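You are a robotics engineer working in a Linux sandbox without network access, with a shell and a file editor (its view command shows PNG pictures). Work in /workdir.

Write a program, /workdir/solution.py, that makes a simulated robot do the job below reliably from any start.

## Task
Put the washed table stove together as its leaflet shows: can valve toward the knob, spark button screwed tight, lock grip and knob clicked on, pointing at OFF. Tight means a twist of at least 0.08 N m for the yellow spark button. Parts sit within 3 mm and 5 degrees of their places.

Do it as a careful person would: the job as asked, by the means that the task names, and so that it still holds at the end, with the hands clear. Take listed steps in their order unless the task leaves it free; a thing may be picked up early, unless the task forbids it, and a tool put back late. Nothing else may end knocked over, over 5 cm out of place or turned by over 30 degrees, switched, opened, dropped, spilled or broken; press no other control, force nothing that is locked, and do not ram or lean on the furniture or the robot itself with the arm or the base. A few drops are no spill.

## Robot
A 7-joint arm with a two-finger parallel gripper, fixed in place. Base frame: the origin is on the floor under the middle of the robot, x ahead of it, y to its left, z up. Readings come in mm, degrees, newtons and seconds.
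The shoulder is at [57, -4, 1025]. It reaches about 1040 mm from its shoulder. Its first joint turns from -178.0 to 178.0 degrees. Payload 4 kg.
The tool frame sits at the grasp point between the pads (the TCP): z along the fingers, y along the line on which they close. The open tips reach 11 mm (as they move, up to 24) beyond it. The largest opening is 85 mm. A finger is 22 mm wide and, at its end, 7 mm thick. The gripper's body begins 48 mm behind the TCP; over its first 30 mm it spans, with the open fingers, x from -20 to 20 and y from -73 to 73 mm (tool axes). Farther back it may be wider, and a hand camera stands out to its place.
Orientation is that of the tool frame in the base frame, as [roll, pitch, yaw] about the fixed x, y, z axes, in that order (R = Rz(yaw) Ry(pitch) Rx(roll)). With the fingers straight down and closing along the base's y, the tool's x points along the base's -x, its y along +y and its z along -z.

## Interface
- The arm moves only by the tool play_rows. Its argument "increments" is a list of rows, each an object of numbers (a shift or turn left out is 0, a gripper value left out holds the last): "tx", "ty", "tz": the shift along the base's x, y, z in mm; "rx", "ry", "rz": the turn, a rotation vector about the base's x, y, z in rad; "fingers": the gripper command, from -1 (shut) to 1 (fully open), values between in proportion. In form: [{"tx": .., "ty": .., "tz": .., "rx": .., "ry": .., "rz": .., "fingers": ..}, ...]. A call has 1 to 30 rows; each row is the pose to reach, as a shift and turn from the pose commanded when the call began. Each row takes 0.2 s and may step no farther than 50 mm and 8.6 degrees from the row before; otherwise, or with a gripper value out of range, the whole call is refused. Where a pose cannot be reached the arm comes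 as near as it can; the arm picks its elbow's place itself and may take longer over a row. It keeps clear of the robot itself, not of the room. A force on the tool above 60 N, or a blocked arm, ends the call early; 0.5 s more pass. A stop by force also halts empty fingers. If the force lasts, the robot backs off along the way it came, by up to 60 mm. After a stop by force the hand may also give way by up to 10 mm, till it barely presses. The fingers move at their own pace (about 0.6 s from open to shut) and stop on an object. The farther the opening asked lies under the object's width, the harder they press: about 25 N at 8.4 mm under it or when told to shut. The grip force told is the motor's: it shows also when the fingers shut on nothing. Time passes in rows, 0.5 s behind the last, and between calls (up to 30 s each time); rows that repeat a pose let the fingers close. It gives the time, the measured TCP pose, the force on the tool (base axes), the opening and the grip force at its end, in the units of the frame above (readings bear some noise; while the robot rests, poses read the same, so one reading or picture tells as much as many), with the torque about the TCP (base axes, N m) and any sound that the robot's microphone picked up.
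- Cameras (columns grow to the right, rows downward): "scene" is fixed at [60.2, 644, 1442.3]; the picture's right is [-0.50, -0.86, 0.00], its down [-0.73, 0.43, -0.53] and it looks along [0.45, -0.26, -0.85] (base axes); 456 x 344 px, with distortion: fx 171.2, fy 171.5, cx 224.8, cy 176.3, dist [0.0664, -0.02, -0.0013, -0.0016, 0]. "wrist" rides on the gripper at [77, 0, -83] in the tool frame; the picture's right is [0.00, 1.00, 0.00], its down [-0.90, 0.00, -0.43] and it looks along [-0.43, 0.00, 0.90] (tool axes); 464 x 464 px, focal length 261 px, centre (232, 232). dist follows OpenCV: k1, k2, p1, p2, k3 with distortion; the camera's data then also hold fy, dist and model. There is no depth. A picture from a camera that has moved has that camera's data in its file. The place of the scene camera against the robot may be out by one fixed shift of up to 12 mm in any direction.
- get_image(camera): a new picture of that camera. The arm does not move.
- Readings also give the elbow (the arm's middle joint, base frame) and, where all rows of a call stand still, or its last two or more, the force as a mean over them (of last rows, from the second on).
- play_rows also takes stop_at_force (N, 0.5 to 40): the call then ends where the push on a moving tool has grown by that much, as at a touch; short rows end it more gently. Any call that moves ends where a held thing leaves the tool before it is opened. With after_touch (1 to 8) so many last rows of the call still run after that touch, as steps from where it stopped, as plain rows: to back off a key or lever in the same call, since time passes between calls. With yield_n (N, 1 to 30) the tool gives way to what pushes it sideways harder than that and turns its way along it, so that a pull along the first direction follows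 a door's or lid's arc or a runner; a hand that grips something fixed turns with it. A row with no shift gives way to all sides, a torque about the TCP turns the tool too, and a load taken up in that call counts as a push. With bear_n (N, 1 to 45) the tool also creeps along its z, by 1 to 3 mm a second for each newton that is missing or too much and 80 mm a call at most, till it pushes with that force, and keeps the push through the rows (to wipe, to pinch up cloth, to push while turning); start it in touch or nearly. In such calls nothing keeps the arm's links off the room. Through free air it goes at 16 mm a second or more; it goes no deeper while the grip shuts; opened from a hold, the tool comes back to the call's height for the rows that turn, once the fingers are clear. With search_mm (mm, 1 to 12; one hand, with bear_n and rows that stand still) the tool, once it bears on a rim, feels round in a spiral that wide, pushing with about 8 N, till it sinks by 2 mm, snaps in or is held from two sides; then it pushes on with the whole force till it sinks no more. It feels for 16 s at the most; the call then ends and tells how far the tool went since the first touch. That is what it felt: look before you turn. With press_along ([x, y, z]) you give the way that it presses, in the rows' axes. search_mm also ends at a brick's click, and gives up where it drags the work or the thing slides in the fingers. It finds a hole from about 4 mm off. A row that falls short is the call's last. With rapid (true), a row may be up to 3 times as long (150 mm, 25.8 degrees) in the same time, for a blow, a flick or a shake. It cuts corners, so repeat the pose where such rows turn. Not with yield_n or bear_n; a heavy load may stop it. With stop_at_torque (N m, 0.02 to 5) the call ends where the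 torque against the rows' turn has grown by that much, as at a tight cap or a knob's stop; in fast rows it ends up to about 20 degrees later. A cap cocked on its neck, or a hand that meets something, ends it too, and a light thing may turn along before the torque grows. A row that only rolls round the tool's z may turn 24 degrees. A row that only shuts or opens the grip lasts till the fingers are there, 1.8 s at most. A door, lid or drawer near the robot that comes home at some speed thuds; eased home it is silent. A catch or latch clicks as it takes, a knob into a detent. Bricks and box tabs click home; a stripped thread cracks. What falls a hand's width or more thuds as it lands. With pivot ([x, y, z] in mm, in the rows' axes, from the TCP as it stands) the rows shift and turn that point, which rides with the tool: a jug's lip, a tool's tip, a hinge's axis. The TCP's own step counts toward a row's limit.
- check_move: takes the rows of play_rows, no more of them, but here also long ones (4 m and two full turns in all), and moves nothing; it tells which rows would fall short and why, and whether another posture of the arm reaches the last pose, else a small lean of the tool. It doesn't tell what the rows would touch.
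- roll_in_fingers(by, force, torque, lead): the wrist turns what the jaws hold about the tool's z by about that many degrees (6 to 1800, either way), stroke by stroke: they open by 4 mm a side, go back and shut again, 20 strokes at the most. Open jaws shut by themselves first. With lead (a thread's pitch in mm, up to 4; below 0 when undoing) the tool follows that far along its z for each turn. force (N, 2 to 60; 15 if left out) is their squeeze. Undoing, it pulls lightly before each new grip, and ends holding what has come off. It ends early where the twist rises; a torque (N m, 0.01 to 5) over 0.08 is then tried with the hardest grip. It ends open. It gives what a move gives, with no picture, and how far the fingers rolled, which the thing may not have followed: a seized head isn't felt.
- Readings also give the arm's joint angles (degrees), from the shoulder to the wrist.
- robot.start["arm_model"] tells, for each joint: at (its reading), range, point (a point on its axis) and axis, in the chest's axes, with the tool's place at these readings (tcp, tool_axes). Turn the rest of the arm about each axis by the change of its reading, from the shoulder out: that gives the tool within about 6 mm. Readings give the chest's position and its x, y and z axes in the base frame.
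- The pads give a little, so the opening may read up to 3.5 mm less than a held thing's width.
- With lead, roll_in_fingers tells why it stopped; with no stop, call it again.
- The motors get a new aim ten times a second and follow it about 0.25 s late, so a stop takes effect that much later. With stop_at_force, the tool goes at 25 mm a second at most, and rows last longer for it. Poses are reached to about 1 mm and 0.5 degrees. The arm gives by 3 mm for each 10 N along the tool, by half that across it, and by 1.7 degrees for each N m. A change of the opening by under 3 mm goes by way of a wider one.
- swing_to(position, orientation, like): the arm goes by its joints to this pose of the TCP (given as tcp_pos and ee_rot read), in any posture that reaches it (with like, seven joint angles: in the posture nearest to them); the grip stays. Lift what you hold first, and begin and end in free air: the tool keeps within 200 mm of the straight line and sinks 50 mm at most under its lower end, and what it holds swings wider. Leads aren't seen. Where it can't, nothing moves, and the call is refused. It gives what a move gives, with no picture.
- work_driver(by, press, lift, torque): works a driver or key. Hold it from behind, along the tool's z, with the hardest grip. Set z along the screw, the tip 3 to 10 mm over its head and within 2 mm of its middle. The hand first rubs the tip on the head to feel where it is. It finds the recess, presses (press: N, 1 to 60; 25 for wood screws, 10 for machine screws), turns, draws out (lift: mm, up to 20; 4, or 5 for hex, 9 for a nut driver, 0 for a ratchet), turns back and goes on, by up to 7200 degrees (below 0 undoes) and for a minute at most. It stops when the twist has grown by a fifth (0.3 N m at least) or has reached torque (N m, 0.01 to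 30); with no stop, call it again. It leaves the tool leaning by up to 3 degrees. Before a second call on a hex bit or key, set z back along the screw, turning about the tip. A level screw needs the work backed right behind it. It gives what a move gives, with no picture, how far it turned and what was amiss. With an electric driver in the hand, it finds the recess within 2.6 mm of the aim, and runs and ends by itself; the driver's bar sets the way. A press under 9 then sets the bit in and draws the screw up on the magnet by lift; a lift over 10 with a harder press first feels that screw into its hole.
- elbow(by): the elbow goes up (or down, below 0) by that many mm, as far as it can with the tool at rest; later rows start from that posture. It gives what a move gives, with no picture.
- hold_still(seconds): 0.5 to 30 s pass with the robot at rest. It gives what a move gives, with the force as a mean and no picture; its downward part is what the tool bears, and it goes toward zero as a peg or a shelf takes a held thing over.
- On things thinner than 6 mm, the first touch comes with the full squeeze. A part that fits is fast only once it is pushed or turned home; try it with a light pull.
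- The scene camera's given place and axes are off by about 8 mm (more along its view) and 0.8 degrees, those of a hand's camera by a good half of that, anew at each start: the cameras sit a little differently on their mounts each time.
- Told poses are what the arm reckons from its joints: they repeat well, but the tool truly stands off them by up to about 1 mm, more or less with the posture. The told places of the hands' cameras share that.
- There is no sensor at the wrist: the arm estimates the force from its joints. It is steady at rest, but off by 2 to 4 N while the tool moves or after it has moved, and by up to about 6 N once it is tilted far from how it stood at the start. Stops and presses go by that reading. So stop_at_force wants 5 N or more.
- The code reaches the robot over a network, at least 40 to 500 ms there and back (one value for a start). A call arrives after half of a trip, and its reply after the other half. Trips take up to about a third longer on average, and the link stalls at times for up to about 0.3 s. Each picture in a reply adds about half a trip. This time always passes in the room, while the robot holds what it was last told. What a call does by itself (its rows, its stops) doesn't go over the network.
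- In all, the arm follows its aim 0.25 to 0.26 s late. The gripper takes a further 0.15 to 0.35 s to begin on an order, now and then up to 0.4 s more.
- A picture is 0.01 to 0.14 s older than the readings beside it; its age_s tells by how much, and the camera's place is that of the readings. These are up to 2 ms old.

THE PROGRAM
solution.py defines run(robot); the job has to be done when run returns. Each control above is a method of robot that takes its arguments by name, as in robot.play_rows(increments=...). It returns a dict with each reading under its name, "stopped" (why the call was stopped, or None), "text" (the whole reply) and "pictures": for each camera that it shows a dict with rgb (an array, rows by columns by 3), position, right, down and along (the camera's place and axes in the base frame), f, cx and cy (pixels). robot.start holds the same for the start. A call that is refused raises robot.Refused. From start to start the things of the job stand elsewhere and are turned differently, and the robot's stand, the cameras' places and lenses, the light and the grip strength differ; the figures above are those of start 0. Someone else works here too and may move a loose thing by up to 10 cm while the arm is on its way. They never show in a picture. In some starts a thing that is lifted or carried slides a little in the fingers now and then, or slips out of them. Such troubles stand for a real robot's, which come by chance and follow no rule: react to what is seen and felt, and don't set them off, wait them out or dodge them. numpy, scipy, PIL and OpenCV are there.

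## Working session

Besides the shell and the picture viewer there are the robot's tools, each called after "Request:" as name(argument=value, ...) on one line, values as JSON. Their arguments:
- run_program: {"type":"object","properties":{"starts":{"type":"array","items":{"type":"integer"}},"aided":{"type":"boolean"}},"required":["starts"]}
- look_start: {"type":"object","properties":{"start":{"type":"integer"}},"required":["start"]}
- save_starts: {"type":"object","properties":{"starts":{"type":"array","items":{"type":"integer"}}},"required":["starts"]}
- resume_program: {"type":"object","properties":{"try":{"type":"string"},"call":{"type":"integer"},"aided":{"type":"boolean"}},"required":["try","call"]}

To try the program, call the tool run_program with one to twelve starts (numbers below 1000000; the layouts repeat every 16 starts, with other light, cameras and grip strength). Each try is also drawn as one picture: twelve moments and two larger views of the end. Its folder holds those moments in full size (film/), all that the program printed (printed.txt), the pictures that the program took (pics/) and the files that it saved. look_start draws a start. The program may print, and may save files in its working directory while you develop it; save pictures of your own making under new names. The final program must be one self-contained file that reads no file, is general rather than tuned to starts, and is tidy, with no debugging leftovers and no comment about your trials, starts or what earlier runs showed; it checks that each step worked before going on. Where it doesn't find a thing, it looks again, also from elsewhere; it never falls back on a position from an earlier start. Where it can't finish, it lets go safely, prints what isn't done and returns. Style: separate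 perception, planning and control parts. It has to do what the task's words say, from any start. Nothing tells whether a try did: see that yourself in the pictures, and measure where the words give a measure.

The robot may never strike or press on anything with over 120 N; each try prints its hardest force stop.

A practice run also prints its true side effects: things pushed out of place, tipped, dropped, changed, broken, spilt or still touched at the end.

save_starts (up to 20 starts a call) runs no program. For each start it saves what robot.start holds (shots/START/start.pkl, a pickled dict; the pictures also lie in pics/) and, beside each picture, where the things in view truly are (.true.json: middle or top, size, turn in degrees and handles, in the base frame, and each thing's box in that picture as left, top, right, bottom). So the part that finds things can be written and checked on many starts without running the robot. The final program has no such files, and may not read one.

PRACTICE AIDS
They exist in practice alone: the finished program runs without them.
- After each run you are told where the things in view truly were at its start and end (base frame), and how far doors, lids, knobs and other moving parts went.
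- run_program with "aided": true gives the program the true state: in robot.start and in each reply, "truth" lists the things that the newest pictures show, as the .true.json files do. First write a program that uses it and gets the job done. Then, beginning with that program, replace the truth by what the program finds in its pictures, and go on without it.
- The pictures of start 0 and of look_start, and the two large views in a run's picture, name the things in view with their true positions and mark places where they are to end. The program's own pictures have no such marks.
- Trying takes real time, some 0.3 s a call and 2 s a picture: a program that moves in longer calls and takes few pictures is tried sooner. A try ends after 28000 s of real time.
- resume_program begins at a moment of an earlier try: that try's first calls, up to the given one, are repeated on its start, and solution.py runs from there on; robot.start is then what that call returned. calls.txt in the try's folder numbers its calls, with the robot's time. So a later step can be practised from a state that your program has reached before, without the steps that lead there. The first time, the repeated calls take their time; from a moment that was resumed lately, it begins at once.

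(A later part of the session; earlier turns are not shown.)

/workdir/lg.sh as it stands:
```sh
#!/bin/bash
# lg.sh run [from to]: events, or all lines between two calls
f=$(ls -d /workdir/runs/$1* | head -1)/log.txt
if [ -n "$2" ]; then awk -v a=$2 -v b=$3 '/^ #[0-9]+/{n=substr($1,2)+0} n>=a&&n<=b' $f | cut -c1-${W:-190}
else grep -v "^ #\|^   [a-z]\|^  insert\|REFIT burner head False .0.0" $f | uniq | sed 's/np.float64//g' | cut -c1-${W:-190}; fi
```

```bash
cd /workdir && W=230 ./lg.sh 021_start70 | head -150
```

```text
MOUNT [-0.2  2.7  3.4 -0.2 -0.7  0. ] case [281.  534.1 740.    0.    0.  -43.9] bias [0.43, 0.36, 0.11] lost []
PLAN #31 drip pan 1s cost 0.5 grip 0.1 w79/85 lean 10>10 tilt 0>0 drop 0  [-301.0, 10.6, 8.9]
PLAN #54 burner head 1s cost 0.0 grip 0.0 w53.5/71.5 lean 0>0 tilt 0>0 drop 0  [-306.2, -206.8, 16.9]
PLAN #77 burner cap 0s cost 0.0 grip 0.0 w51.5/69.5 lean 5>5 tilt 0>0 drop 0  [38.4, -187.5, 8.0]
   REFIT burner head False [0.41, 0.19] [0.0, 0.3, 0.0, 0.0, 0.0, 0.0] err [0.8, -0.2, -0.2] tilt 0.1/0
   REFIT burner head False [0.42, 0.18] [0.0, 0.4, 0.0, 0.0, 0.0, 0.0] err [1.0, -0.2, -0.2] tilt 0.1/0
PLAN #101 wind ring 8s cost 0.3 grip 0.0 w2.6/22 lean 0>0 tilt 0>0 drop 4  [-75.4, -219.8, 13.0]
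   SLID n=137 0.39/0.66 [0.4, 0.1, 2.3] 0.4deg over seat [0.6, -0.6, 53.1] err [0.9, 0.3, -0.3] tilt 0.5/1
PLAN #127 pot support 9s cost 0.1 grip 0.1 w11.5/29.5 lean 10>10 tilt 0>0 drop 0  [372.3, -192.6, 24.0]
   SITS pot support False [0.45, 1.0] [0.2, 0.2] [0.44, 1.0] [1.8, 0.7] err [0.4, -0.8, -0.4] tilt 0.1/0
  REVIEW #151
   RECOVER pot support 0.7 7s seats 4 [(0.62, 0), (0.62, 0), (0.62, 0), (0.62, 1), (0.62, 0), (0.61, 1)] at [-101.6, 60.4, 85.7] err [0.3, -0.1, -0.3] tilt 0.2/0
PLAN #157 pot support 2s cost 0.9 grip 0.0 w11.5/29.5 lean 5>5 tilt 0>0 drop 0  [415.3, -102.4, 24.0]
PLAN #184 pot support 6s cost 3.9 grip 0.4 w11.5/29.5 lean 25>25 tilt 0>0 drop 0  [46.5, -253.2, 24.0]
FORCED DROP pot support start
pot support: it slipped out of the fingers
  LET_GO #200
  REVIEW #203
 REFUSED swing_to it found no way there; nothing moved [83.5, 20.9, -35.0, 114.8, 41.3, 65.3, -63.6] {'position': [72.6, 349.3, 937.7], 'orientation': [154.6, -8.7, 79.8], 'like': [97.1, 18.9, -17.5, 115.3, 36.2, 61.7, -57.9]}
   RECOVER pot support 0.87 6s seats 2 [(0.87, 0), (0.87, 0), (0.87, 0), (0.87, 0), (0.87, 0), (0.87, 0)] at [55.1, -253.6, 24.0] err [0.8, -0.6, 0.0] tilt 0.0/0
PLAN #211 pot support 6s cost 3.9 grip 0.1 w11.5/29.5 lean 10>10 tilt 0>0 drop 0  [55.1, -253.6, 24.0]
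   REFIT stove case False [0.36, 1.0] [0.0, 0.0, 0.0, 0.0, 0.0, -0.0] err [0.1, 0.3, 2.9] tilt 0.0/0
   REFIT stove case False [0.39, 1.0] [0.0, 0.0, 0.0, 0.0, 0.0, -0.0] err [0.1, 0.3, 2.9] tilt 0.0/0
PLAN #235 pot support 3s cost 4.3 grip 2.4 w57.5/75.5 lean 30>30 tilt 0>0 drop 0  [165.5, -243.7, 24.0]
FORCED DROP pot support end
pot support: it slipped out of the fingers
  LET_GO #249
  REVIEW #252
   RECOVER pot support 0.59 31s seats 1 [(0.59, 75), (0.59, 74), (0.59, 74), (0.58, 74), (0.58, 74), (0.58, 74)] at [-33.6, -55.2, 76.3] err [-0.2, -0.4, 0.3] tilt 75.4/73
   RECOVER pot support 0.57 56s seats 1 [(0.57, 74), (0.57, 74), (0.57, 74), (0.57, 74), (0.57, 74), (0.56, 74)] at [-33.6, -55.1, 76.0] err [-0.1, -0.3, 0.1] tilt 74.8/73
PLAN #269 pot support 11s cost 7.6 grip 1.5 w33.5/41.5 lean 37>40 tilt 75>0 drop 0 TO TABLE [-33.6, -55.2, 76.0]
pot support: the fingers did not get hold of it
  LET_GO #278
  REVIEW #281
   RECOVER pot support 0.58 29s seats 1 [(0.58, 73), (0.58, 73), (0.57, 73), (0.57, 73), (0.57, 73), (0.57, 73)] at [-33.6, -54.7, 75.6] err [0.0, 0.0, -0.4] tilt 73.3/73
   RECOVER pot support 0.56 51s seats 1 [(0.56, 73), (0.56, 73), (0.56, 73), (0.56, 73), (0.56, 73), (0.56, 73)] at [-33.5, -54.6, 75.6] err [0.2, 0.0, -0.4] tilt 73.2/73
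PLAN #295 pot support 13s cost 7.2 grip 1.5 w33.5/41.5 lean 36>40 tilt 73>0 drop 0 TO TABLE [-33.6, -54.7, 75.6]
pot support: the fingers did not get hold of it
  LET_GO #302
  REVIEW #305
   RECOVER pot support 0.56 30s seats 1 [(0.56, 73), (0.55, 73), (0.55, 73), (0.55, 73), (0.55, 73), (0.55, 73)] at [-33.6, -54.5, 76.0] err [0.3, 0.4, 0.1] tilt 73.3/73
   RECOVER pot support 0.58 55s seats 1 [(0.58, 74), (0.58, 73), (0.57, 74), (0.57, 73), (0.57, 73), (0.57, 73)] at [-33.7, -54.6, 75.9] err [0.2, 0.4, -0.1] tilt 74.2/73
   SITS wind ring False [0.34, 1.0] [2.2, 0.0] [0.63, 1.0] [4.0, 4.1] err [-0.5, -2.6, -3.4] tilt 0.1/4
   RECOVER wind ring 0.64 2s seats 1 [(0.64, 4), (0.64, 4), (0.64, 4), (0.63, 4), (0.63, 4), (0.46, 11)] at [-53.4, 15.9, 77.8] err [0.9, -0.2, -0.2] tilt 4.7/4
   RECOVER wind ring 0.63 4s seats 1 [(0.63, 4), (0.63, 4), (0.63, 4), (0.63, 4), (0.63, 4), (0.63, 4)] at [-53.3, 15.7, 77.7] err [0.8, -0.4, -0.2] tilt 4.0/4
PLAN #330 wind ring 28s cost 4.1 grip 0.0 w2.6/10.6 lean 4>0 tilt 4>0 drop 4  [-53.3, 15.7, 77.7]
   SLID n=104 0.17/0.32 [-2.6, -0.2, 3.2] 7.0deg over seat [-0.9, -0.2, 8.1] err [0.8, 0.3, -14.4] tilt 6.1/34
   SLID n=104 0.14/0.39 [-1.6, -0.1, 1.8] 0.9deg over seat [-1.3, -0.7, 5.1] err [2.4, -0.2, -14.3] tilt 0.8/27
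  INSERT wind ring True 5 calls
   SITS wind ring False [0.2, 1.0] [0.5, 0.0] [0.27, 1.0] [3.5, 2.5] err [10.7, 1.5, -18.4] tilt 0.1/27
  REVIEW #357
   RECOVER wind ring 0.6 2s seats 1 [(0.6, 152), (0.55, 150), (0.54, 27), (0.54, 27), (0.53, 27), (0.34, 46)] at [-58.5, 5.2, 93.3] err [0.6, -0.5, 0.3] tilt 152.1/27
   RECOVER wind ring 0.63 4s seats 1 [(0.63, 152), (0.63, 152), (0.63, 152), (0.63, 152), (0.57, 27), (0.55, 150)] at [-58.6, 5.2, 93.1] err [0.6, -0.5, 0.2] tilt 152.2/27
   SITS pot support False [0.16, 1.0] [1.0, 0.4] [0.36, 1.0] [4.9, 1.5] err [3.1, -4.7, 4.6] tilt 0.1/57
   SITS pot support False [0.21, 1.0] [0.5, 0.1] [0.35, 1.0] [4.1, 1.5] err [1.5, 0.9, 4.5] tilt 0.1/49
   RECOVER pot support 0.47 26s seats 0 [(0.47, 34), (0.47, 34), (0.43, 146), (0.42, 147), (0.35, 45), (0.35, 146)] at [-109.7, 68.0, 81.9] err [1.3, 7.2, 0.9] tilt 34.7/57
   RECOVER pot support 0.44 53s seats 0 [(0.44, 33), (0.44, 33), (0.43, 33), (0.43, 33), (0.4, 36), (0.38, 146)] at [-109.4, 67.8, 81.9] err [1.3, 6.8, 0.9] tilt 33.9/57
   RECOVER pot support 0.43 29s seats 0 [(0.43, 52), (0.42, 55), (0.37, 2), (0.36, 139), (0.35, 6), (0.34, 139)] at [-99.5, -40.1, 81.0] err [-2.3, -3.8, 0.0] tilt 52.8/49
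   RECOVER pot support 0.54 50s seats 0 [(0.54, 49), (0.53, 48), (0.53, 48), (0.53, 48), (0.53, 48), (0.41, 123)] at [-100.2, -35.4, 81.1] err [0.4, 0.1, 0.1] tilt 49.0/49
PLAN #383 pot support 53s cost 1.9 grip 0.8 w11.5/29.5 lean 9>40 tilt 49>0 drop 0 TO TABLE [-100.2, -35.4, 81.1]
  REVIEW #404
 REFUSED swing_to it found no way there; nothing moved [147.4, 33.8, 44.7, 96.7, 4.0, 54.8, -16.1] {'position': [-36.5, 464.5, 938.5], 'orientation': [154.9, -8.9, 96.7], 'like': [133.0, 31.3, 22.4, 96.1, 17.3, 58.0, -28.2]}
 REFUSED swing_to it found no way there; nothing moved [153.3, 39.3, 95.1, 117.8, -59.2, 60.3, 58.5] {'position': [39.6, 438.6, 953.8], 'orientation': [179.9, -19.8, 92.6], 'like': [138.2, 32.4, 71.3, 117.3, -44.3, 53.4, 43.8]}
   RECOVER pot support 0.83 6s seats 0 [(0.83, 0), (0.83, 0), (0.83, 0), (0.82, 0), (0.82, 0), (0.82, 0)] at [-121.2, -225.0, 24.0] err [-0.1, -0.3, 0.0] tilt 0.0/0
PLAN #413 pot support 55s cost 4.2 grip 2.2 w57.5/75.5 lean 45>30 tilt 74>0 drop 0 TO TABLE [-34.9, -56.4, 75.9]
   REFIT pot support False [0.42, 1.0] [-0.3, -0.2, 0.8, -0.1, -0.4, -0.1] err [-0.1, -0.5, -0.1] tilt 74.2/73
wind ring: it is not where it was
  LET_GO #415
  REVIEW #418
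   RECOVER pot support 0.56 28s seats 0 [(0.56, 74), (0.56, 74), (0.55, 74), (0.55, 74), (0.55, 74), (0.55, 74)] at [-34.8, -56.7, 75.5] err [-0.1, -0.5, -0.5] tilt 74.2/73
   RECOVER pot support 0.57 52s seats 0 [(0.57, 74), (0.56, 74), (0.56, 74), (0.56, 74), (0.56, 74), (0.56, 74)] at [-34.7, -56.7, 75.4] err [-0.1, -0.5, -0.5] tilt 74.4/73
   REFIT wind ring False [0.2, 1.0] [3.0, 2.6, -1.6, -1.7, 0.0, -3.2] err [1.6, 7.4, 13.2] tilt 152.2/6
   REFIT pot support False [0.45, 1.0] [-0.2, 0.1, 0.1, 0.3, 0.0, 0.4] err [0.3, 6.8, 0.9] tilt 33.9/57
   RECOVER wind ring 0.61 2s seats 1 [(0.61, 6), (0.61, 6), (0.6, 6), (0.6, 6), (0.6, 6), (0.6, 6)] at [-54.1, -0.6, 79.5] err [0.9, 0.3, -0.5] tilt 6.8/6
   RECOVER wind ring 0.61 4s seats 1 [(0.61, 6), (0.59, 6), (0.59, 6), (0.59, 6), (0.59, 6), (0.59, 6)] at [-54.1, -0.7, 79.3] err [0.8, 0.3, -0.7] tilt 6.9/6
   RECOVER pot support 0.61 25s seats 0 [(0.61, 56), (0.6, 55), (0.45, 34), (0.45, 34), (0.45, 34), (0.35, 31)] at [-104.6, 62.2, 80.5] err [0.1, -0.4, -0.5] tilt 56.8/57
   RECOVER pot support 0.58 48s seats 0 [(0.58, 56), (0.58, 56), (0.58, 56), (0.58, 56), (0.42, 34), (0.36, 123)] at [-104.5, 62.1, 80.6] err [0.0, -0.5, -0.4] tilt 56.7/57
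PLAN #444 wind ring 14s cost 2.2 grip 0.6 w2.6/22 lean 6>5 tilt 7>0 drop 0  [-54.1, -0.7, 79.3]
   SLID n=117 0.19/0.32 [4.0, 0.0, 10.8] 5.1deg over seat [-2.0, 5.3, 6.3] err [-4.2, 4.9, -21.1] tilt 4.2/44
  INSERT wind ring False 14 calls
wind ring: it has slid in the fingers
  LET_GO #474
  REVIEW #490
   RECOVER wind ring 0.62 2s seats 1 [(0.62, 0), (0.62, 0), (0.62, 0), (0.62, 0), (0.62, 0), (0.62, 0)] at [425.0, -123.8, 13.0] err [0.5, -0.1, 0.0] tilt 0.0/0
   RECOVER wind ring 0.63 4s seats 1 [(0.63, 0), (0.63, 0), (0.62, 0), (0.62, 0), (0.62, 0), (0.62, 0)] at [425.0, -123.7, 13.0] err [0.6, -0.1, 0.0] tilt 0.0/0
PLAN #502 wind ring 7s cost 0.3 grip 0.0 w2.6/22 lean 0>0 tilt 0>0 drop 4  [425.0, -123.8, 13.0]
FORCED DROP wind ring end
wind ring: it slipped out of the fingers
  LET_GO #519
  REVIEW #522
   RECOVER wind ring 0.61 2s seats 1 [(0.61, 151), (0.61, 151), (0.59, 27), (0.59, 28), (0.58, 28), (0.49, 24)] at [-59.8, -3.0, 93.6] err [0.4, 0.3, 0.6] tilt 151.8/27
   RECOVER wind ring 0.61 4s seats 1 [(0.61, 151), (0.61, 151), (0.61, 151), (0.61, 151), (0.6, 27), (0.6, 27)] at [-59.8, -3.2, 93.4] err [0.2, 0.2, 0.4] tilt 151.7/27
   REFIT pot support False [0.41, 1.0] [-1.4, -2.8, 2.1, -0.1, 0.0, -0.0] err [-2.0, 2.5, 0.6] tilt 56.7/53
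   SITS pot support False [0.14, 1.0] [1.9, 0.7] [0.22, 1.0] [3.5, 1.9] err [3.7, 3.9, -1.3] tilt 0.1/19
   RECOVER pot support 0.58 25s seats 0 [(0.58, 52), (0.58, 52), (0.58, 52), (0.58, 52), (0.56, 19), (0.56, 19)] at [-101.0, 61.8, 79.8] err [0.6, -0.4, -0.1] tilt 52.8/53
   RECOVER pot support 0.55 50s seats 0 [(0.55, 52), (0.55, 52), (0.55, 52), (0.55, 52), (0.55, 52), (0.51, 52)] at [-101.1, 61.8, 79.9] err [0.6, -0.4, -0.1] tilt 52.9/53
   RECOVER pot support 0.56 28s seats 0 [(0.56, 19), (0.56, 19), (0.56, 19), (0.56, 19), (0.56, 19), (0.56, 19)] at [-5.5, 54.4, 87.2] err [0.2, -0.0, 0.2] tilt 19.6/19
   RECOVER pot support 0.57 52s seats 0 [(0.57, 19), (0.56, 19), (0.56, 18), (0.56, 18), (0.56, 19), (0.56, 18)] at [-5.7, 54.2, 87.5] err [0.0, -0.1, 0.5] tilt 19.0/19
PLAN #551 pot support 56s cost 1.7 grip 0.6 w11.5/29.5 lean 23>30 tilt 53>0 drop 0 TO TABLE [-101.1, 61.8, 79.9]
   REFIT pot support False [0.44, 1.0] [-0.2, 1.2, 0.2, 1.4, 0.0, 1.1] err [0.6, -0.4, -0.1] tilt 52.9/53
wind ring: it is not where it was
  LET_GO #553
  REVIEW #556
   RECOVER pot support 0.49 28s seats 0 [(0.49, 52), (0.49, 52), (0.49, 52), (0.49, 52), (0.42, 38), (0.33, 47)] at [-101.3, 61.7, 79.7] err [0.7, -0.5, -0.3] tilt 52.7/53
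   RECOVER pot support 0.51 49s seats 0 [(0.51, 52), (0.51, 52), (0.51, 52), (0.51, 52), (0.51, 52), (0.41, 39)] at [-101.4, 61.7, 79.8] err [0.7, -0.5, -0.2] tilt 52.7/53
PLAN #572 pot support 56s cost 1.7 grip 0.6 w11.5/29.5 lean 23>30 tilt 53>0 drop 0 TO TABLE [-101.3, 61.7, 79.8]
   REFIT pot support False [0.39, 1.0] [-0.7, 0.0, 0.9, -0.4, 0.0, -0.3] err [0.6, -0.6, -0.2] tilt 52.7/53
   REFIT pot support False [0.44, 1.0] [-0.3, 0.5, 0.4, 0.6, -0.0, 0.4] err [0.6, -0.6, -0.2] tilt 52.7/53
   REFIT pot support False [0.39, 1.0] [-0.1, 0.5, 0.3, 0.4, -0.1, 0.5] err [0.6, -0.6, -0.2] tilt 52.7/53
   SLID n=35 0.29/0.49 [1.1, 0.0, 1.3] 2.4deg over seat [0.5, 0.3, 22.9] err [1.4, 1.3, 0.9] tilt 2.5/2
  REVIEW #593
   RECOVER pot support 0.86 6s seats 0 [(0.86, 0), (0.85, 0), (0.85, 0), (0.85, 0), (0.85, 0), (0.85, 0)] at [420.7, -126.9, 24.0] err [0.3, -0.3, 0.0] tilt 0.0/0
PLAN #601 pot support 53s cost 11.0 grip 1.5 w47.7/55.7 lean 22>0 tilt 74>90 drop 0 TO TABLE [-33.0, -55.2, 75.4]
   SLID n=46 0.08/0.34 [-0.0, 0.1, 3.7] 0.5deg over seat [-0.1, 0.2, 54.1] err [1.4, -1.4, -1.9] tilt 89.9/85
  REVIEW #623
   RECOVER pot support 0.87 6s seats 0 [(0.87, 90), (0.87, 90), (0.87, 90), (0.87, 90), (0.87, 90), (0.87, 90)] at [-213.0, -175.1, 6.0] err [0.9, 0.1, 0.0] tilt 90.0/90
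PLAN #631 pot support 46s cost 1.0 grip 0.0 w11.5/29.5 lean 19>0 tilt 19>0 drop 0 TO TABLE [-6.4, 54.1, 87.5]
   REFIT pot support False [0.41, 1.0] [-0.4, 4.6, -0.4, 0.2, 0.1, 0.5] err [1.7, -3.0, 1.5] tilt 19.0/20
wind ring: it is not where it was
  LET_GO #633
  REVIEW #636
   RECOVER pot support 0.59 24s seats 0 [(0.59, 19), (0.59, 19), (0.59, 19), (0.59, 19), (0.58, 19), (0.58, 19)] at [-8.9, 55.2, 86.7] err [0.4, -0.4, 0.7] tilt 19.3/20
   RECOVER pot support 0.58 47s seats 0 [(0.58, 19), (0.57, 19), (0.57, 19), (0.57, 19), (0.57, 19), (0.57, 19)] at [-8.8, 55.3, 86.7] err [0.4, -0.4, 0.7] tilt 19.4/20
PLAN #648 pot support 42s cost 1.0 grip 0.0 w11.5/29.5 lean 19>0 tilt 19>0 drop 0 TO TABLE [-8.8, 55.2, 86.7]
   REFIT pot support False [0.4, 1.0] [-0.3, 0.2, -0.0, -0.8, 0.1, -0.4] err [0.3, -0.2, 0.7] tilt 19.4/20
  REVIEW #670
   RECOVER pot support 0.74 5s seats 0 [(0.74, 0), (0.74, 0), (0.74, 0), (0.74, 0), (0.74, 0), (0.74, 0)] at [-59.6, -174.6, 24.0] err [0.4, -0.3, 0.0] tilt 0.0/0
FAILED the wind ring could not be fitted
PLAN #678 pot support 0s cost 0.0 grip 0.0 w11.5/29.5 lean 5>5 tilt 0>0 drop 0  [420.7, -126.4, 24.0]
   SLID n=57 0.29/0.51 [0.4, -0.1, -2.1] 0.8deg over seat [-0.0, 0.3, 2.3] err [0.0, -0.3, 1.9] tilt 0.9/0
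   SITS pot support False [0.36, 1.0] [0.3, 0.7] [0.4, 1.0] [1.0, 1.6] err [0.2, -0.6, -0.4] tilt 0.1/0
  REVIEW #700
   RECOVER pot support 0.67 5s seats 4 [(0.62, 0), (0.62, 0), (0.62, 1), (0.62, 1), (0.62, 1), (0.62, 2)] at [-101.4, 59.6, 85.7] err [0.2, 0.0, -0.3] tilt 0.2/0
   REFIT wind ring False [0.17, 1.0] [-2.9, -1.5, 1.6, 1.9, -0.0, 3.5] err [-7.5, -2.9, 14.4] tilt 151.7/6
   RECOVER wind ring 0.63 1s seats 0 [(0.63, 6), (0.63, 6), (0.63, 6), (0.62, 6), (0.62, 6), (0.44, 8)] at [-60.1, 6.8, 79.3] err [0.2, 0.4, 0.3] tilt 6.1/6
   RECOVER wind ring 0.67 2s seats 0 [(0.67, 6), (0.67, 6), (0.67, 6), (0.66, 6), (0.66, 6), (0.66, 6)] at [-60.2, 6.8, 79.2] err [0.2, 0.4, 0.2] tilt 6.4/6
PLAN #712 pot support 0s cost 0.0 grip 0.0 w11.5/29.5 lean 0>0 tilt 0>0 drop 0  [-59.9, -174.6, 24.0]
FORCED DROP pot support mid
pot support: it slipped out of the fingers
  LET_GO #727
  REVIEW #730
   RECOVER pot support 0.59 27s seats 3 [(0.59, 12), (0.59, 12), (0.59, 12), (0.59, 12), (0.59, 12), (0.58, 12)] at [-32.8, 44.3, 93.8] err [0.6, -0.7, -0.1] tilt 12.3/12
   RECOVER pot support 0.59 47s seats 3 [(0.59, 12), (0.58, 12), (0.58, 12), (0.58, 12), (0.58, 12), (0.58, 12)] at [-32.9, 44.5, 93.9] err [0.6, -0.5, -0.1] tilt 12.2/12
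PLAN #747 pot support 3s cost 2.0 grip 0.2 w11.5/29.5 lean 9>20 tilt 12>0 drop 0  [-32.8, 44.4, 93.9]
   SLID n=39 0.53/0.67 [0.6, -0.3, -0.8] 0.5deg over seat [-0.1, -0.1, 51.5] err [0.3, 0.4, 0.2] tilt 0.5/1
Traceback (most recent call last):
    File "solution.py", line 2271, in run
      try: job.assemble()
           ~~~~~~~~~~~~^^
    File "solution.py", line 2112, in assemble
```

```bash
cd /workdir && ls -la runs/021_start60/film runs/021_start60/pics | tail -40; cat runs/021_start60/calls.txt | tail -25
```

```text
-rw-r--r-- 1 agent agent    200 Jan  1  1970 048_wrist.json
-rw-r--r-- 1 agent agent 333235 Jan  1  1970 048_wrist.png
-rw-r--r-- 1 agent agent    196 Jan  1  1970 062_wrist.json
-rw-r--r-- 1 agent agent 355311 Jan  1  1970 062_wrist.png
-rw-r--r-- 1 agent agent    199 Jan  1  1970 064_wrist.json
-rw-r--r-- 1 agent agent 359047 Jan  1  1970 064_wrist.png
-rw-r--r-- 1 agent agent    199 Jan  1  1970 069_wrist.json
-rw-r--r-- 1 agent agent 361987 Jan  1  1970 069_wrist.png
-rw-r--r-- 1 agent agent    199 Jan  1  1970 072_wrist.json
-rw-r--r-- 1 agent agent 343458 Jan  1  1970 072_wrist.png
-rw-r--r-- 1 agent agent    199 Jan  1  1970 074_wrist.json
-rw-r--r-- 1 agent agent 333397 Jan  1  1970 074_wrist.png
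-rw-r--r-- 1 agent agent    199 Jan  1  1970 079_wrist.json
-rw-r--r-- 1 agent agent 331707 Jan  1  1970 079_wrist.png
-rw-r--r-- 1 agent agent    197 Jan  1  1970 086_wrist.json
-rw-r--r-- 1 agent agent 357902 Jan  1  1970 086_wrist.png
-rw-r--r-- 1 agent agent    195 Jan  1  1970 088_wrist.json
-rw-r--r-- 1 agent agent 356683 Jan  1  1970 088_wrist.png
-rw-r--r-- 1 agent agent    198 Jan  1  1970 092_wrist.json
-rw-r--r-- 1 agent agent 352649 Jan  1  1970 092_wrist.png
-rw-r--r-- 1 agent agent    200 Jan  1  1970 098_wrist.json
-rw-r--r-- 1 agent agent 366083 Jan  1  1970 098_wrist.png
-rw-r--r-- 1 agent agent    196 Jan  1  1970 103_wrist.json
-rw-r--r-- 1 agent agent 324230 Jan  1  1970 103_wrist.png
-rw-r--r-- 1 agent agent    193 Jan  1  1970 105_wrist.json
-rw-r--r-- 1 agent agent 313422 Jan  1  1970 105_wrist.png
-rw-r--r-- 1 agent agent    194 Jan  1  1970 110_wrist.json
-rw-r--r-- 1 agent agent 310381 Jan  1  1970 110_wrist.png
-rw-r--r-- 1 agent agent    196 Jan  1  1970 123_wrist.json
-rw-r--r-- 1 agent agent 349673 Jan  1  1970 123_wrist.png
-rw-r--r-- 1 agent agent    191 Jan  1  1970 125_wrist.json
-rw-r--r-- 1 agent agent 344987 Jan  1  1970 125_wrist.png
-rw-r--r-- 1 agent agent    196 Jan  1  1970 129_wrist.json
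-rw-r--r-- 1 agent agent 347284 Jan  1  1970 129_wrist.png
-rw-r--r-- 1 agent agent    196 Jan  1  1970 133_wrist.json
-rw-r--r-- 1 agent agent 346986 Jan  1  1970 133_wrist.png
-rw-r--r-- 1 agent agent    193 Jan  1  1970 135_wrist.json
-rw-r--r-- 1 agent agent 340254 Jan  1  1970 135_wrist.png
-rw-r--r-- 1 agent agent    195 Jan  1  1970 139_wrist.json
-rw-r--r-- 1 agent agent 343319 Jan  1  1970 139_wrist.png
93 159.8 s play_rows
94 161.5 s play_rows
95 163.4 s play_rows
96 165.3 s play_rows
97 166.9 s play_rows
98 168.6 s play_rows
99 171.7 s play_rows
100 173.6 s swing_to
101 173.8 s get_image
102 176.0 s play_rows
103 176.2 s get_image
104 178.1 s play_rows
105 179.7 s swing_to
106 181.2 s swing_to
107 181.4 s get_image
108 188.1 s play_rows
109 190.1 s swing_to
110 190.3 s get_image
111 192.3 s play_rows
112 192.5 s get_image
113 194.5 s play_rows
114 196.1 s swing_to
115 197.5 s swing_to
116 197.7 s get_image
117 210.2 s play_rows
```

View /workdir/runs/021_start60/film.png

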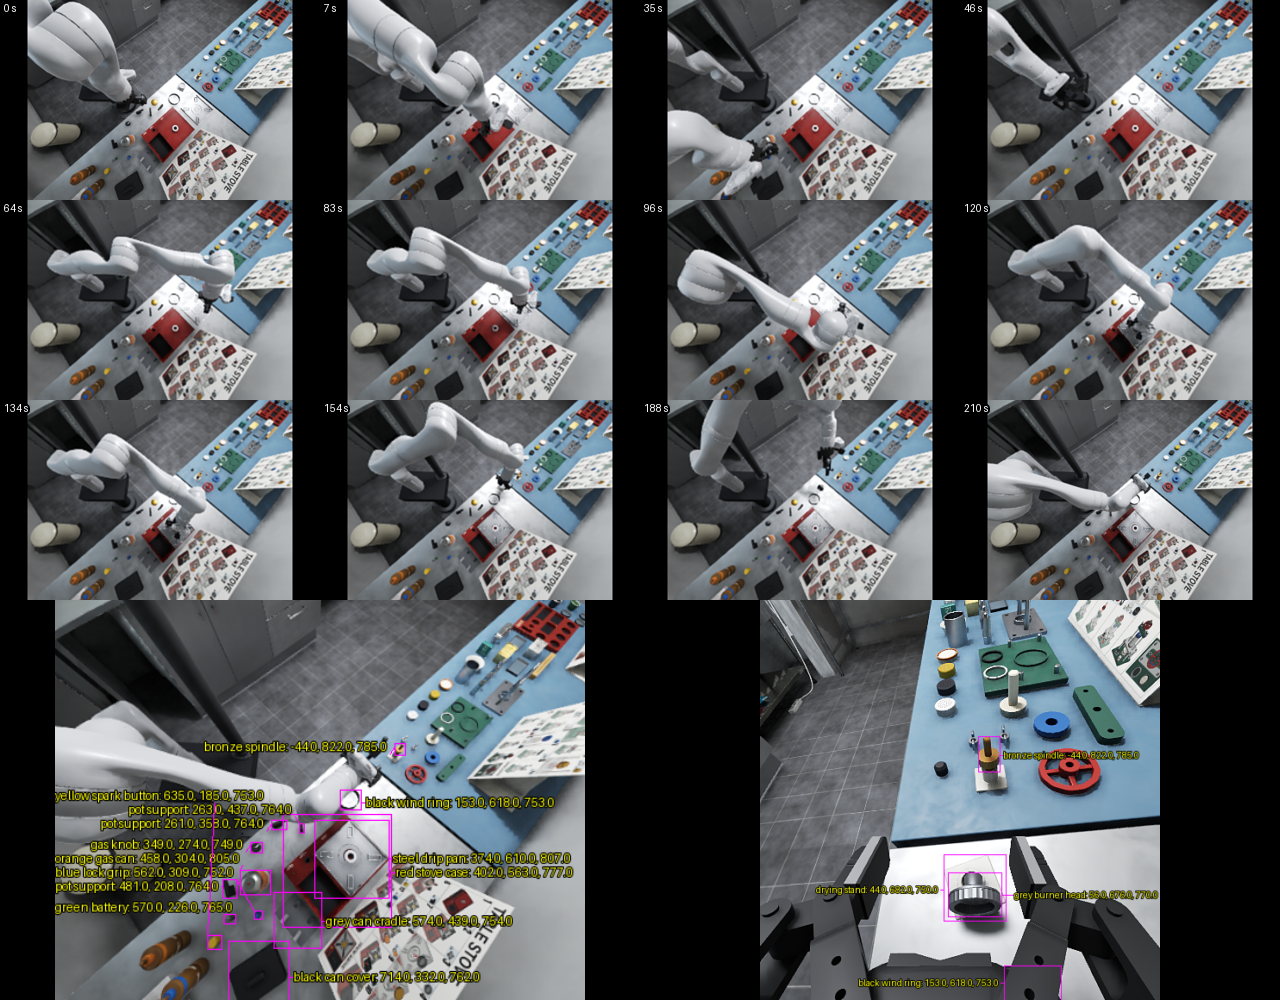

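```bash
cd /workdir && for d in runs/021*; do m=$(stat -c %Y $d/log.txt); w=$(grep -o "wall [0-9]*" $d/log.txt | cut -c6-); echo $d $(date -d @$((m-${w:-0})) +%T) $(date -d @$m +%T); done; W=200 ./lg.sh 021_start64 | grep -v REFUSED | head -90
```

```text
runs/021_start60 22:08:02 22:08:02
runs/021_start61 22:03:49 22:30:28
runs/021_start62 22:02:52 22:34:48
runs/021_start63 22:02:55 22:38:40
runs/021_start64 22:03:21 23:13:25
runs/021_start65 22:03:53 22:29:06
runs/021_start66 22:03:26 22:34:04
runs/021_start67 22:03:25 22:24:23
runs/021_start68 22:03:55 22:32:43
runs/021_start69 22:03:54 22:28:10
runs/021_start70 22:02:56 23:13:00
runs/021_start71 22:03:24 22:26:26
MOUNT [ -4.6   0.2 -10.6  -0.1   0.5  -0.2] case [445.4 594.7 739.9   0.    0.  -47.9] bias [-0.64, 0.06, -0.11] lost []
PLAN #31 drip pan 1s cost 0.8 grip 0.4 w79/85 lean 25>25 tilt 0>0 drop 0  [-268.4, -7.7, 8.9]
FORCED DROP drip pan mid
drip pan: it slipped out of the fingers
  LET_GO #45
  REVIEW #48
   RECOVER drip pan 0.93 5s seats 4 [(0.93, 0), (0.93, 0), (0.93, 0), (0.93, 0), (0.93, 0), (0.93, 0)] at [-248.2, -0.2, 8.9] err [-1.0, -0.1, -0.2] tilt 0.0/0
PLAN #56 drip pan 0s cost 0.8 grip 0.2 w79/85 lean 20>20 tilt 0>0 drop 0  [-248.2, -0.2, 8.9]
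   REFIT stove case False [0.54, 0.33] [-0.3, 0.3, 0.0, 0.0, 0.0, -0.0] err [-0.6, -1.3, 2.8] tilt 0.0/0
  FIND_STOVE_AGAIN #70
   REFIT stove case False [0.46, 0.33] [0.0, 0.0, 0.0, 0.0, 0.0, -0.0] err [-0.1, -0.9, 2.8] tilt 0.0/0
   REFIT stove case False [0.52, 0.33] [-0.2, 0.1, 0.0, 0.0, 0.0, -0.0] err [-0.1, -0.9, 2.8] tilt 0.0/0
PLAN #89 burner head 0s cost 0.9 grip 0.8 w53.5/71.5 lean 23>50 tilt 50>0 drop 0  [-366.1, -171.1, 18.3]
   SLID n=169 0.17/0.64 [-5.9, 0.1, -0.2] 4.0deg over seat [-4.5, -0.7, 28.2] err [-0.6, 0.1, -1.1] tilt 4.0/4
PLAN #114 burner cap 1s cost 0.1 grip 0.1 w51.5/69.5 lean 10>10 tilt 0>0 drop 0  [-120.2, -200.6, 8.0]
PLAN #138 wind ring 4s cost 0.4 grip 0.1 w2.6/22 lean 10>10 tilt 0>0 drop 4  [-213.4, -191.7, 13.0]
PLAN #162 pot support 2s cost 0.4 grip 0.4 w11.5/29.5 lean 25>25 tilt 0>0 drop 0  [-38.7, -214.4, 24.0]
PLAN #186 pot support 2s cost 0.8 grip 0.8 w11.5/29.5 lean 35>35 tilt 0>0 drop 0  [-193.1, -272.2, 24.0]
PLAN #210 pot support 5s cost 3.9 grip 2.4 w57.5/75.5 lean 20>20 tilt 0>0 drop 0  [132.1, -166.1, 24.0]
PLAN #237 pot support 2s cost 4.8 grip 3.1 w57.5/75.5 lean 45>45 tilt 0>0 drop 0  [195.8, -242.5, 24.0]
FORCED DROP pot support start
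pot support: it slipped out of the fingers
  LET_GO #253
  REVIEW #256
   RECOVER pot support 0.43 30s seats 1 [(0.43, 43), (0.36, 1), (0.35, 33), (0.34, 2), (0.3, 39), (0.25, 44)] at [333.8, -273.5, 22.7] err [-20.3, -475.4, -63.5] tilt 44.0/0
   RECOVER pot support 0.42 55s seats 1 [(0.42, 50), (0.42, 50), (0.36, 90), (0.33, 153), (0.32, 37), (0.3, 90)] at [333.8, -273.5, 22.7] err [-20.3, -475.4, -63.5] tilt 44.0/0
  SEEK #269
  REVIEW #269
   RECOVER pot support 0.48 30s seats 1 [(0.48, 7), (0.44, 7), (0.44, 7), (0.44, 7), (0.44, 171), (0.4, 173)] at [440.7, -269.9, 28.4] err [54.4, -551.7, -57.8] tilt 7.2/0
   RECOVER pot support 0.32 54s seats 1 [(0.32, 10), (0.32, 10), (0.32, 10), (0.3, 10), (0.28, 33), (0.27, 8)] at [440.7, -269.9, 28.4] err [54.4, -551.7, -57.8] tilt 7.2/0
  REVIEW #281
   RECOVER pot support 0.4 29s seats 1 [(0.4, 122), (0.4, 99), (0.4, 99), (0.39, 93), (0.39, 18), (0.38, 29)] at [440.1, -269.5, 28.4] err [54.4, -551.7, -57.8] tilt 7.2/0
  REVIEW #288
   RECOVER pot support 0.36 30s seats 1 [(0.36, 52), (0.35, 18), (0.35, 18), (0.35, 18), (0.35, 89), (0.35, 89)] at [441.0, -270.2, 28.4] err [54.4, -551.7, -57.8] tilt 7.2/0
  REVIEW #296
   RECOVER pot support 0.39 29s seats 1 [(0.39, 80), (0.36, 13), (0.35, 166), (0.3, 15), (0.3, 15), (0.2, 83)] at [440.1, -268.9, 28.4] err [54.4, -551.7, -57.8] tilt 7.2/0
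  REVIEW #302
   RECOVER pot support 0.26 30s seats 1 [(0.23, 0), (0.22, 0), (0.2, 0), (0.15, 0), (0.13, 3), (0.13, 3)] at [440.8, -269.9, 28.4] err [54.4, -551.7, -57.8] tilt 7.2/0
  REVIEW #308
   RECOVER pot support 0.32 18s seats 1 [(0.32, 0), (0.25, 0), (0.23, 0), (0.23, 0), (0.2, 90), (0.15, 6)] at [440.4, -270.5, 28.4] err [54.4, -551.7, -57.8] tilt 7.2/0
  REVIEW #314
   RECOVER pot support 0.42 25s seats 1 [(0.42, 19), (0.37, 19), (0.31, 164), (0.28, 139), (0.22, 117), (0.22, 78)] at [48.6, 166.8, 26.6] err [115.2, 31.4, -59.5] tilt 19.8/0
   RECOVER pot support 0.54 50s seats 1 [(0.54, 135), (0.42, 145), (0.4, 149), (0.33, 130), (0.28, 114), (0.27, 33)] at [47.4, 162.7, 31.7] err [111.3, 29.6, -54.4] tilt 135.8/0
PLAN #330 pot support 18s NONE
  REVIEW #330
   RECOVER pot support 0.6 30s seats 1 [(0.6, 180), (0.57, 180), (0.57, 180), (0.53, 171), (0.41, 180), (0.4, 180)] at [66.4, 175.5, 24.0] err [133.1, 24.5, -62.1] tilt 180.0/0
   RECOVER pot support 0.5 51s seats 1 [(0.5, 177), (0.49, 50), (0.45, 176), (0.45, 176), (0.45, 168), (0.41, 111)] at [64.6, 174.2, 28.5] err [130.8, 25.0, -57.7] tilt 177.1/0
PLAN #350 pot support 19s cost 19.9 grip 1.5 w33.5/51.5 lean 29>30 tilt 177>180 drop 0 TO TABLE [64.8, 177.3, 28.5]
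pot support: the fingers did not get hold of it
  LET_GO #359
  REVIEW #362
   RECOVER pot support 0.54 27s seats 1 [(0.54, 161), (0.47, 163), (0.46, 140), (0.44, 164), (0.4, 141), (0.35, 76)] at [74.1, 199.6, 26.8] err [156.0, 34.9, -59.3] tilt 161.7/0
   RECOVER pot support 0.44 53s seats 1 [(0.44, 46), (0.43, 139), (0.42, 139), (0.41, 43), (0.32, 150), (0.26, 161)] at [40.5, 185.6, 37.7] err [123.1, 50.5, -48.5] tilt 46.3/0
PLAN #380 pot support 2s NONE
  REVIEW #380
   RECOVER pot support 0.65 28s seats 1 [(0.65, 165), (0.58, 164), (0.58, 164), (0.34, 162), (0.33, 21), (0.32, 13)] at [74.1, 198.9, 27.7] err [155.3, 34.4, -58.5] tilt 165.6/0
   RECOVER pot support 0.46 52s seats 1 [(0.46, 168), (0.29, 161), (0.28, 163), (0.28, 161), (0.19, 169), (0.18, 23)] at [58.1, 200.9, 25.6] err [146.1, 47.6, -60.6] tilt 168.2/0
PLAN #400 pot support 19s cost 18.6 grip 0.8 w33.5/51.5 lean 40>30 tilt 168>180 drop 0 TO TABLE [61.1, 200.1, 25.6]
pot support: the fingers did not get hold of it
  LET_GO #409
  REVIEW #412
   RECOVER pot support 0.43 26s seats 1 [(0.43, 32), (0.41, 10), (0.4, 13), (0.37, 27), (0.36, 16), (0.32, 153)] at [38.7, 220.8, 34.7] err [147.9, 75.5, -51.5] tilt 32.2/0
   RECOVER pot support 0.5 48s seats 1 [(0.5, 33), (0.5, 33), (0.47, 31), (0.34, 147), (0.18, 37), (0.14, 14)] at [40.0, 222.3, 36.1] err [149.9, 75.6, -50.1] tilt 33.4/0
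PLAN #429 pot support 2s NONE
  REVIEW #429
   RECOVER pot support 0.37 26s seats 1 [(0.37, 44), (0.31, 40), (0.17, 42), (0.12, 37), (0.08, 37), (0.08, 37)] at [39.6, 225.4, 36.1] err [151.9, 77.6, -50.1] tilt 33.4/0
  SEEK #439
  REVIEW #439
   RECOVER pot support 0.4 26s seats 1 [(0.4, 111), (0.4, 91), (0.38, 45), (0.37, 90), (0.37, 90), (0.35, 34)] at [39.0, 225.1, 36.1] err [151.9, 77.6, -50.1] tilt 33.4/0
  REVIEW #449
   RECOVER pot support 0.44 24s seats 1 [(0.44, 78), (0.43, 17), (0.43, 76), (0.43, 76), (0.42, 67), (0.42, 94)] at [-82.8, -5.6, 94.0] err [33.7, 6.2, 7.9] tilt 78.7/0
   RECOVER pot support 0.46 46s seats 1 [(0.46, 166), (0.4, 165), (0.4, 102), (0.4, 163), (0.4, 100), (0.39, 47)] at [-20.7, -63.8, 91.4] err [32.1, -79.0, 5.3] tilt 167.0/0
PLAN #467 pot support 6s cost 8.3 grip 1.5 w33.5/51.5 lean 27>50 tilt 167>90 drop 0 TO TABLE [-19.4, -64.1, 91.4]
   REFIT pot support False [0.19, 0.61] [-0.5, -6.3, -1.5, -0.0, -0.1, 0.4] err [32.8, -80.1, 5.3] tilt 167.0/0
pot support: it is not where it was
  LET_GO #470
  REVIEW #473
   RECOVER pot support 0.49 29s seats 1 [(0.49, 76), (0.48, 79), (0.48, 79), (0.47, 80), (0.44, 120), (0.43, 123)] at [-68.8, -7.7, 68.9] err [41.5, -5.7, -17.2] tilt 76.6/0
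   RECOVER pot support 0.39 49s seats 1 [(0.39, 123), (0.39, 118), (0.38, 124), (0.37, 72), (0.37, 50), (0.37, 110)] at [-68.8, -7.7, 68.9] err [41.5, -5.7, -17.2] tilt 76.6/0
  SEEK #490
  REVIEW #490
   RECOVER pot support 0.46 27s seats 1 [(0.46, 82), (0.45, 83), (0.45, 83), (0.45, 83), (0.42, 13), (0.41, 112)] at [-40.3, 46.5, 93.7] err [-34.1, 16.7, 7.6] tilt 82.7/0
   RECOVER pot support 0.34 50s seats 1 [(0.34, 2), (0.34, 2), (0.07, 62), (0.05, 96), (0.02, 98), (0.02, 47)] at [-40.3, 46.5, 93.7] err [-34.1, 16.7, 7.6] tilt 82.7/0
  REVIEW #509
   RECOVER pot support 0.49 27s seats 1 [(0.49, 15), (0.47, 15), (0.43, 118), (0.43, 15), (0.43, 106), (0.42, 112)] at [-39.1, -14.5, 109.6] err [56.7, -32.2, 23.4] tilt 15.1/0
   RECOVER pot support 0.51 47s seats 1 [(0.51, 43), (0.46, 64), (0.45, 38), (0.45, 92), (0.45, 112), (0.42, 97)] at [-73.5, -2.8, 72.5] err [42.3, 1.2, -13.6] tilt 43.3/0
   REFIT pot support False [0.34, 1.0] [1.0, -0.5, -0.3, -1.3, -1.5, -2.1] err [42.3, 1.2, -13.6] tilt 43.3/0
   RECOVER pot support 0.48 26s seats 1 [(0.48, 15), (0.44, 112), (0.44, 15), (0.44, 15), (0.43, 106), (0.42, 9)] at [-38.1, -13.7, 111.1] err [57.9, -32.4, 25.0] tilt 15.2/0
   RECOVER pot support 0.49 48s seats 1 [(0.49, 45), (0.48, 41), (0.42, 20), (0.42, 48), (0.41, 76), (0.41, 95)] at [-74.7, -1.9, 71.7] err [42.1, 2.6, -14.5] tilt 45.3/0
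PLAN #536 pot support 3s NONE
```

```bash
cd /workdir
for d in runs/017* runs/018* runs/019* runs/020* runs/021*; do [ -f $d/log.txt ] || continue; awk -v d=$(basename $d) '/^FORCED/{f=1} /^PLAN/{p=$0; pc=substr($2,2)} /^ #[0-9]+/{n=substr($1,2); last=$0} /slipped out/{ if(!f) print d, "call", n, "+" n-pc, $1,$2, "|", substr(last,1,90); f=0}' $d/log.txt; done; ls runs | cut -c1-3 | uniq -c | tail -7
```

```text
017_start2 call 117 +117 TROUBLE pot |  #117 play_7 t=221 z=843.4 F=[ 0.2  0.6 -1. ] w=0.0/17.9 q3=-4  
017_start2 call 243 +243 FAILED pot |  #243 play_18 t=423 z=865.0 F=[-0.4  0.3  2.3] w=0.0/17.3 q3=23 stopped in row 18: the hel
018_start23 call 58 +11 burner head: |  #58 play_2 t=109 z=803.5 F=[-1.7 -1.2 -0.8] w=0.0/31.3 q3=-3 stopped in row 2: the held t
018_start25 call 282 +10 gas can: |  #282 play_4 t=471 z=901.4 F=[-0.3  1.1  1.2] w=0.0/19.4 q3=8 stopped in row 4: the held t
019_start34 call 556 +25 wind ring: |  #556 play_10 t=1209 z=868.8 F=[0.7 1.9 1.9] w=0.0/32.3 q3=-11 q7=124 stopped in row 9: th
019_start35 call 57 +9 drip pan: |  #57 play_4 t=104 z=768.8 F=[-3.4 -0.4 -2.6] w=22.8/0.0 q3=16 q7=9 stopped in row 4: the h
019_start35 call 79 +9 drip pan: |  #79 play_4 t=139 z=774.2 F=[-2.  -0.4  0.3] w=28.8/0.1 q3=16 q7=8 stopped in row 4: the h
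019_start35 call 103 +11 drip pan: |  #103 play_28 t=182 z=961.9 F=[-0.9  2.  -5.7] w=14.4/2.8 q3=18 q7=-4 stopped in row 11: t
019_start36 call 261 +12 pot support: |  #261 play_22 t=443 z=879.8 F=[-0.3  0.5  0.1] w=0.0/34.4 q3=6 q7=74 stopped in row 14: th
019_start41 call 41 +10 drip pan: |  #41 play_4 t=75 z=850.3 F=[-0.6 -0.6  0.3] w=0.0/20.1 q3=-7 q7=-38 stopped in row 4: the 
019_start41 call 63 +11 drip pan: |  #63 play_15 t=114 z=875.2 F=[ 0.  -0.2 -0.4] w=29.5/0.1 q3=29 q7=-40 stopped in row 8: th
020_start49 call 566 +11 lock grip: |  #566 play_21 t=1036 z=833.3 F=[-1.2 -0.6  0.6] w=0.0/29.6 q3=-9 q7=-6 stopped in row 9: t
020_start50 call 425 +11 gas knob: |  #425 play_23 t=749 z=855.5 F=[ 1.4  0.3 -0.5] w=0.0/21.0 q3=13 q7=59 stopped in row 15: t
020_start55 call 65 +12 burner head: |  #65 play_18 t=108 z=870.7 F=[ 1.4 -3.4 -0.6] w=0.0/22.2 q3=-5 q7=65 stopped in row 14: th
020_start56 call 63 +10 burner head: |  #63 play_3 t=104 z=828.1 F=[ 1.1 -1.6  1.6] w=0.0/25.1 q3=-8 q7=-73 stopped in row 3: the
020_start56 call 393 +12 battery: it |  #393 play_16 t=640 z=904.9 F=[0.6 0.9 1.7] w=0.0/24.9 q3=-2 q7=94 stopped in row 10: the 
021_start61 call 79 +48 drip pan: |  #79 play_10 t=125 z=969.6 F=[1.1 1.2 0. ] w=37.2/3.3 q3=1 q7=-92 stopped in row 10: the h
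021_start62 call 109 +10 wind ring: |  #109 play_4 t=206 z=852.6 F=[-2.6  3.   0.3] w=0.0/31.5 q3=-2 q7=42  
021_start62 call 129 +9 wind ring: |  #129 play_4 t=253 z=793.8 F=[-1.1 -0.9 -1.5] w=0.0/30.1 q3=-1 q7=51  
021_start62 call 150 +10 wind ring: |  #150 play_4 t=296 z=840.3 F=[0.  2.5 2.9] w=0.0/31.0 q3=18 q7=-28 stopped in row 4: the h
021_start62 call 220 +11 pot support: |  #220 play_15 t=428 z=890.9 F=[-0.2  0.8  0.5] w=0.0/31.2 q3=-3 q7=69 stopped in row 9: th
021_start62 call 435 +11 can cradle: |  #435 play_30 t=931 z=905.2 F=[0.  2.2 0.1] w=0.0/31.0 q3=-4 q7=43 stopped in row 10: the 
021_start68 call 96 +12 burner cap: |  #96 play_3 t=167 z=803.3 F=[-0.3 -1.7  1.3] w=0.0/27.8 q3=-2 q7=122 stopped in row 3: the
021_start68 call 218 +11 pot support: |  #218 play_13 t=352 z=885.6 F=[ 1.3 -1.1  1.3] w=0.0/26.4 q3=-11 q7=-43 stopped in row 7: 
021_start68 call 404 +10 can cradle: |  #404 play_4 t=681 z=861.5 F=[ 1.  -0.1  1.5] w=0.0/30.0 q3=18 q7=-77  
      1 015
      4 016
      1 017
     12 018
     12 019
     12 020
     12 021
```

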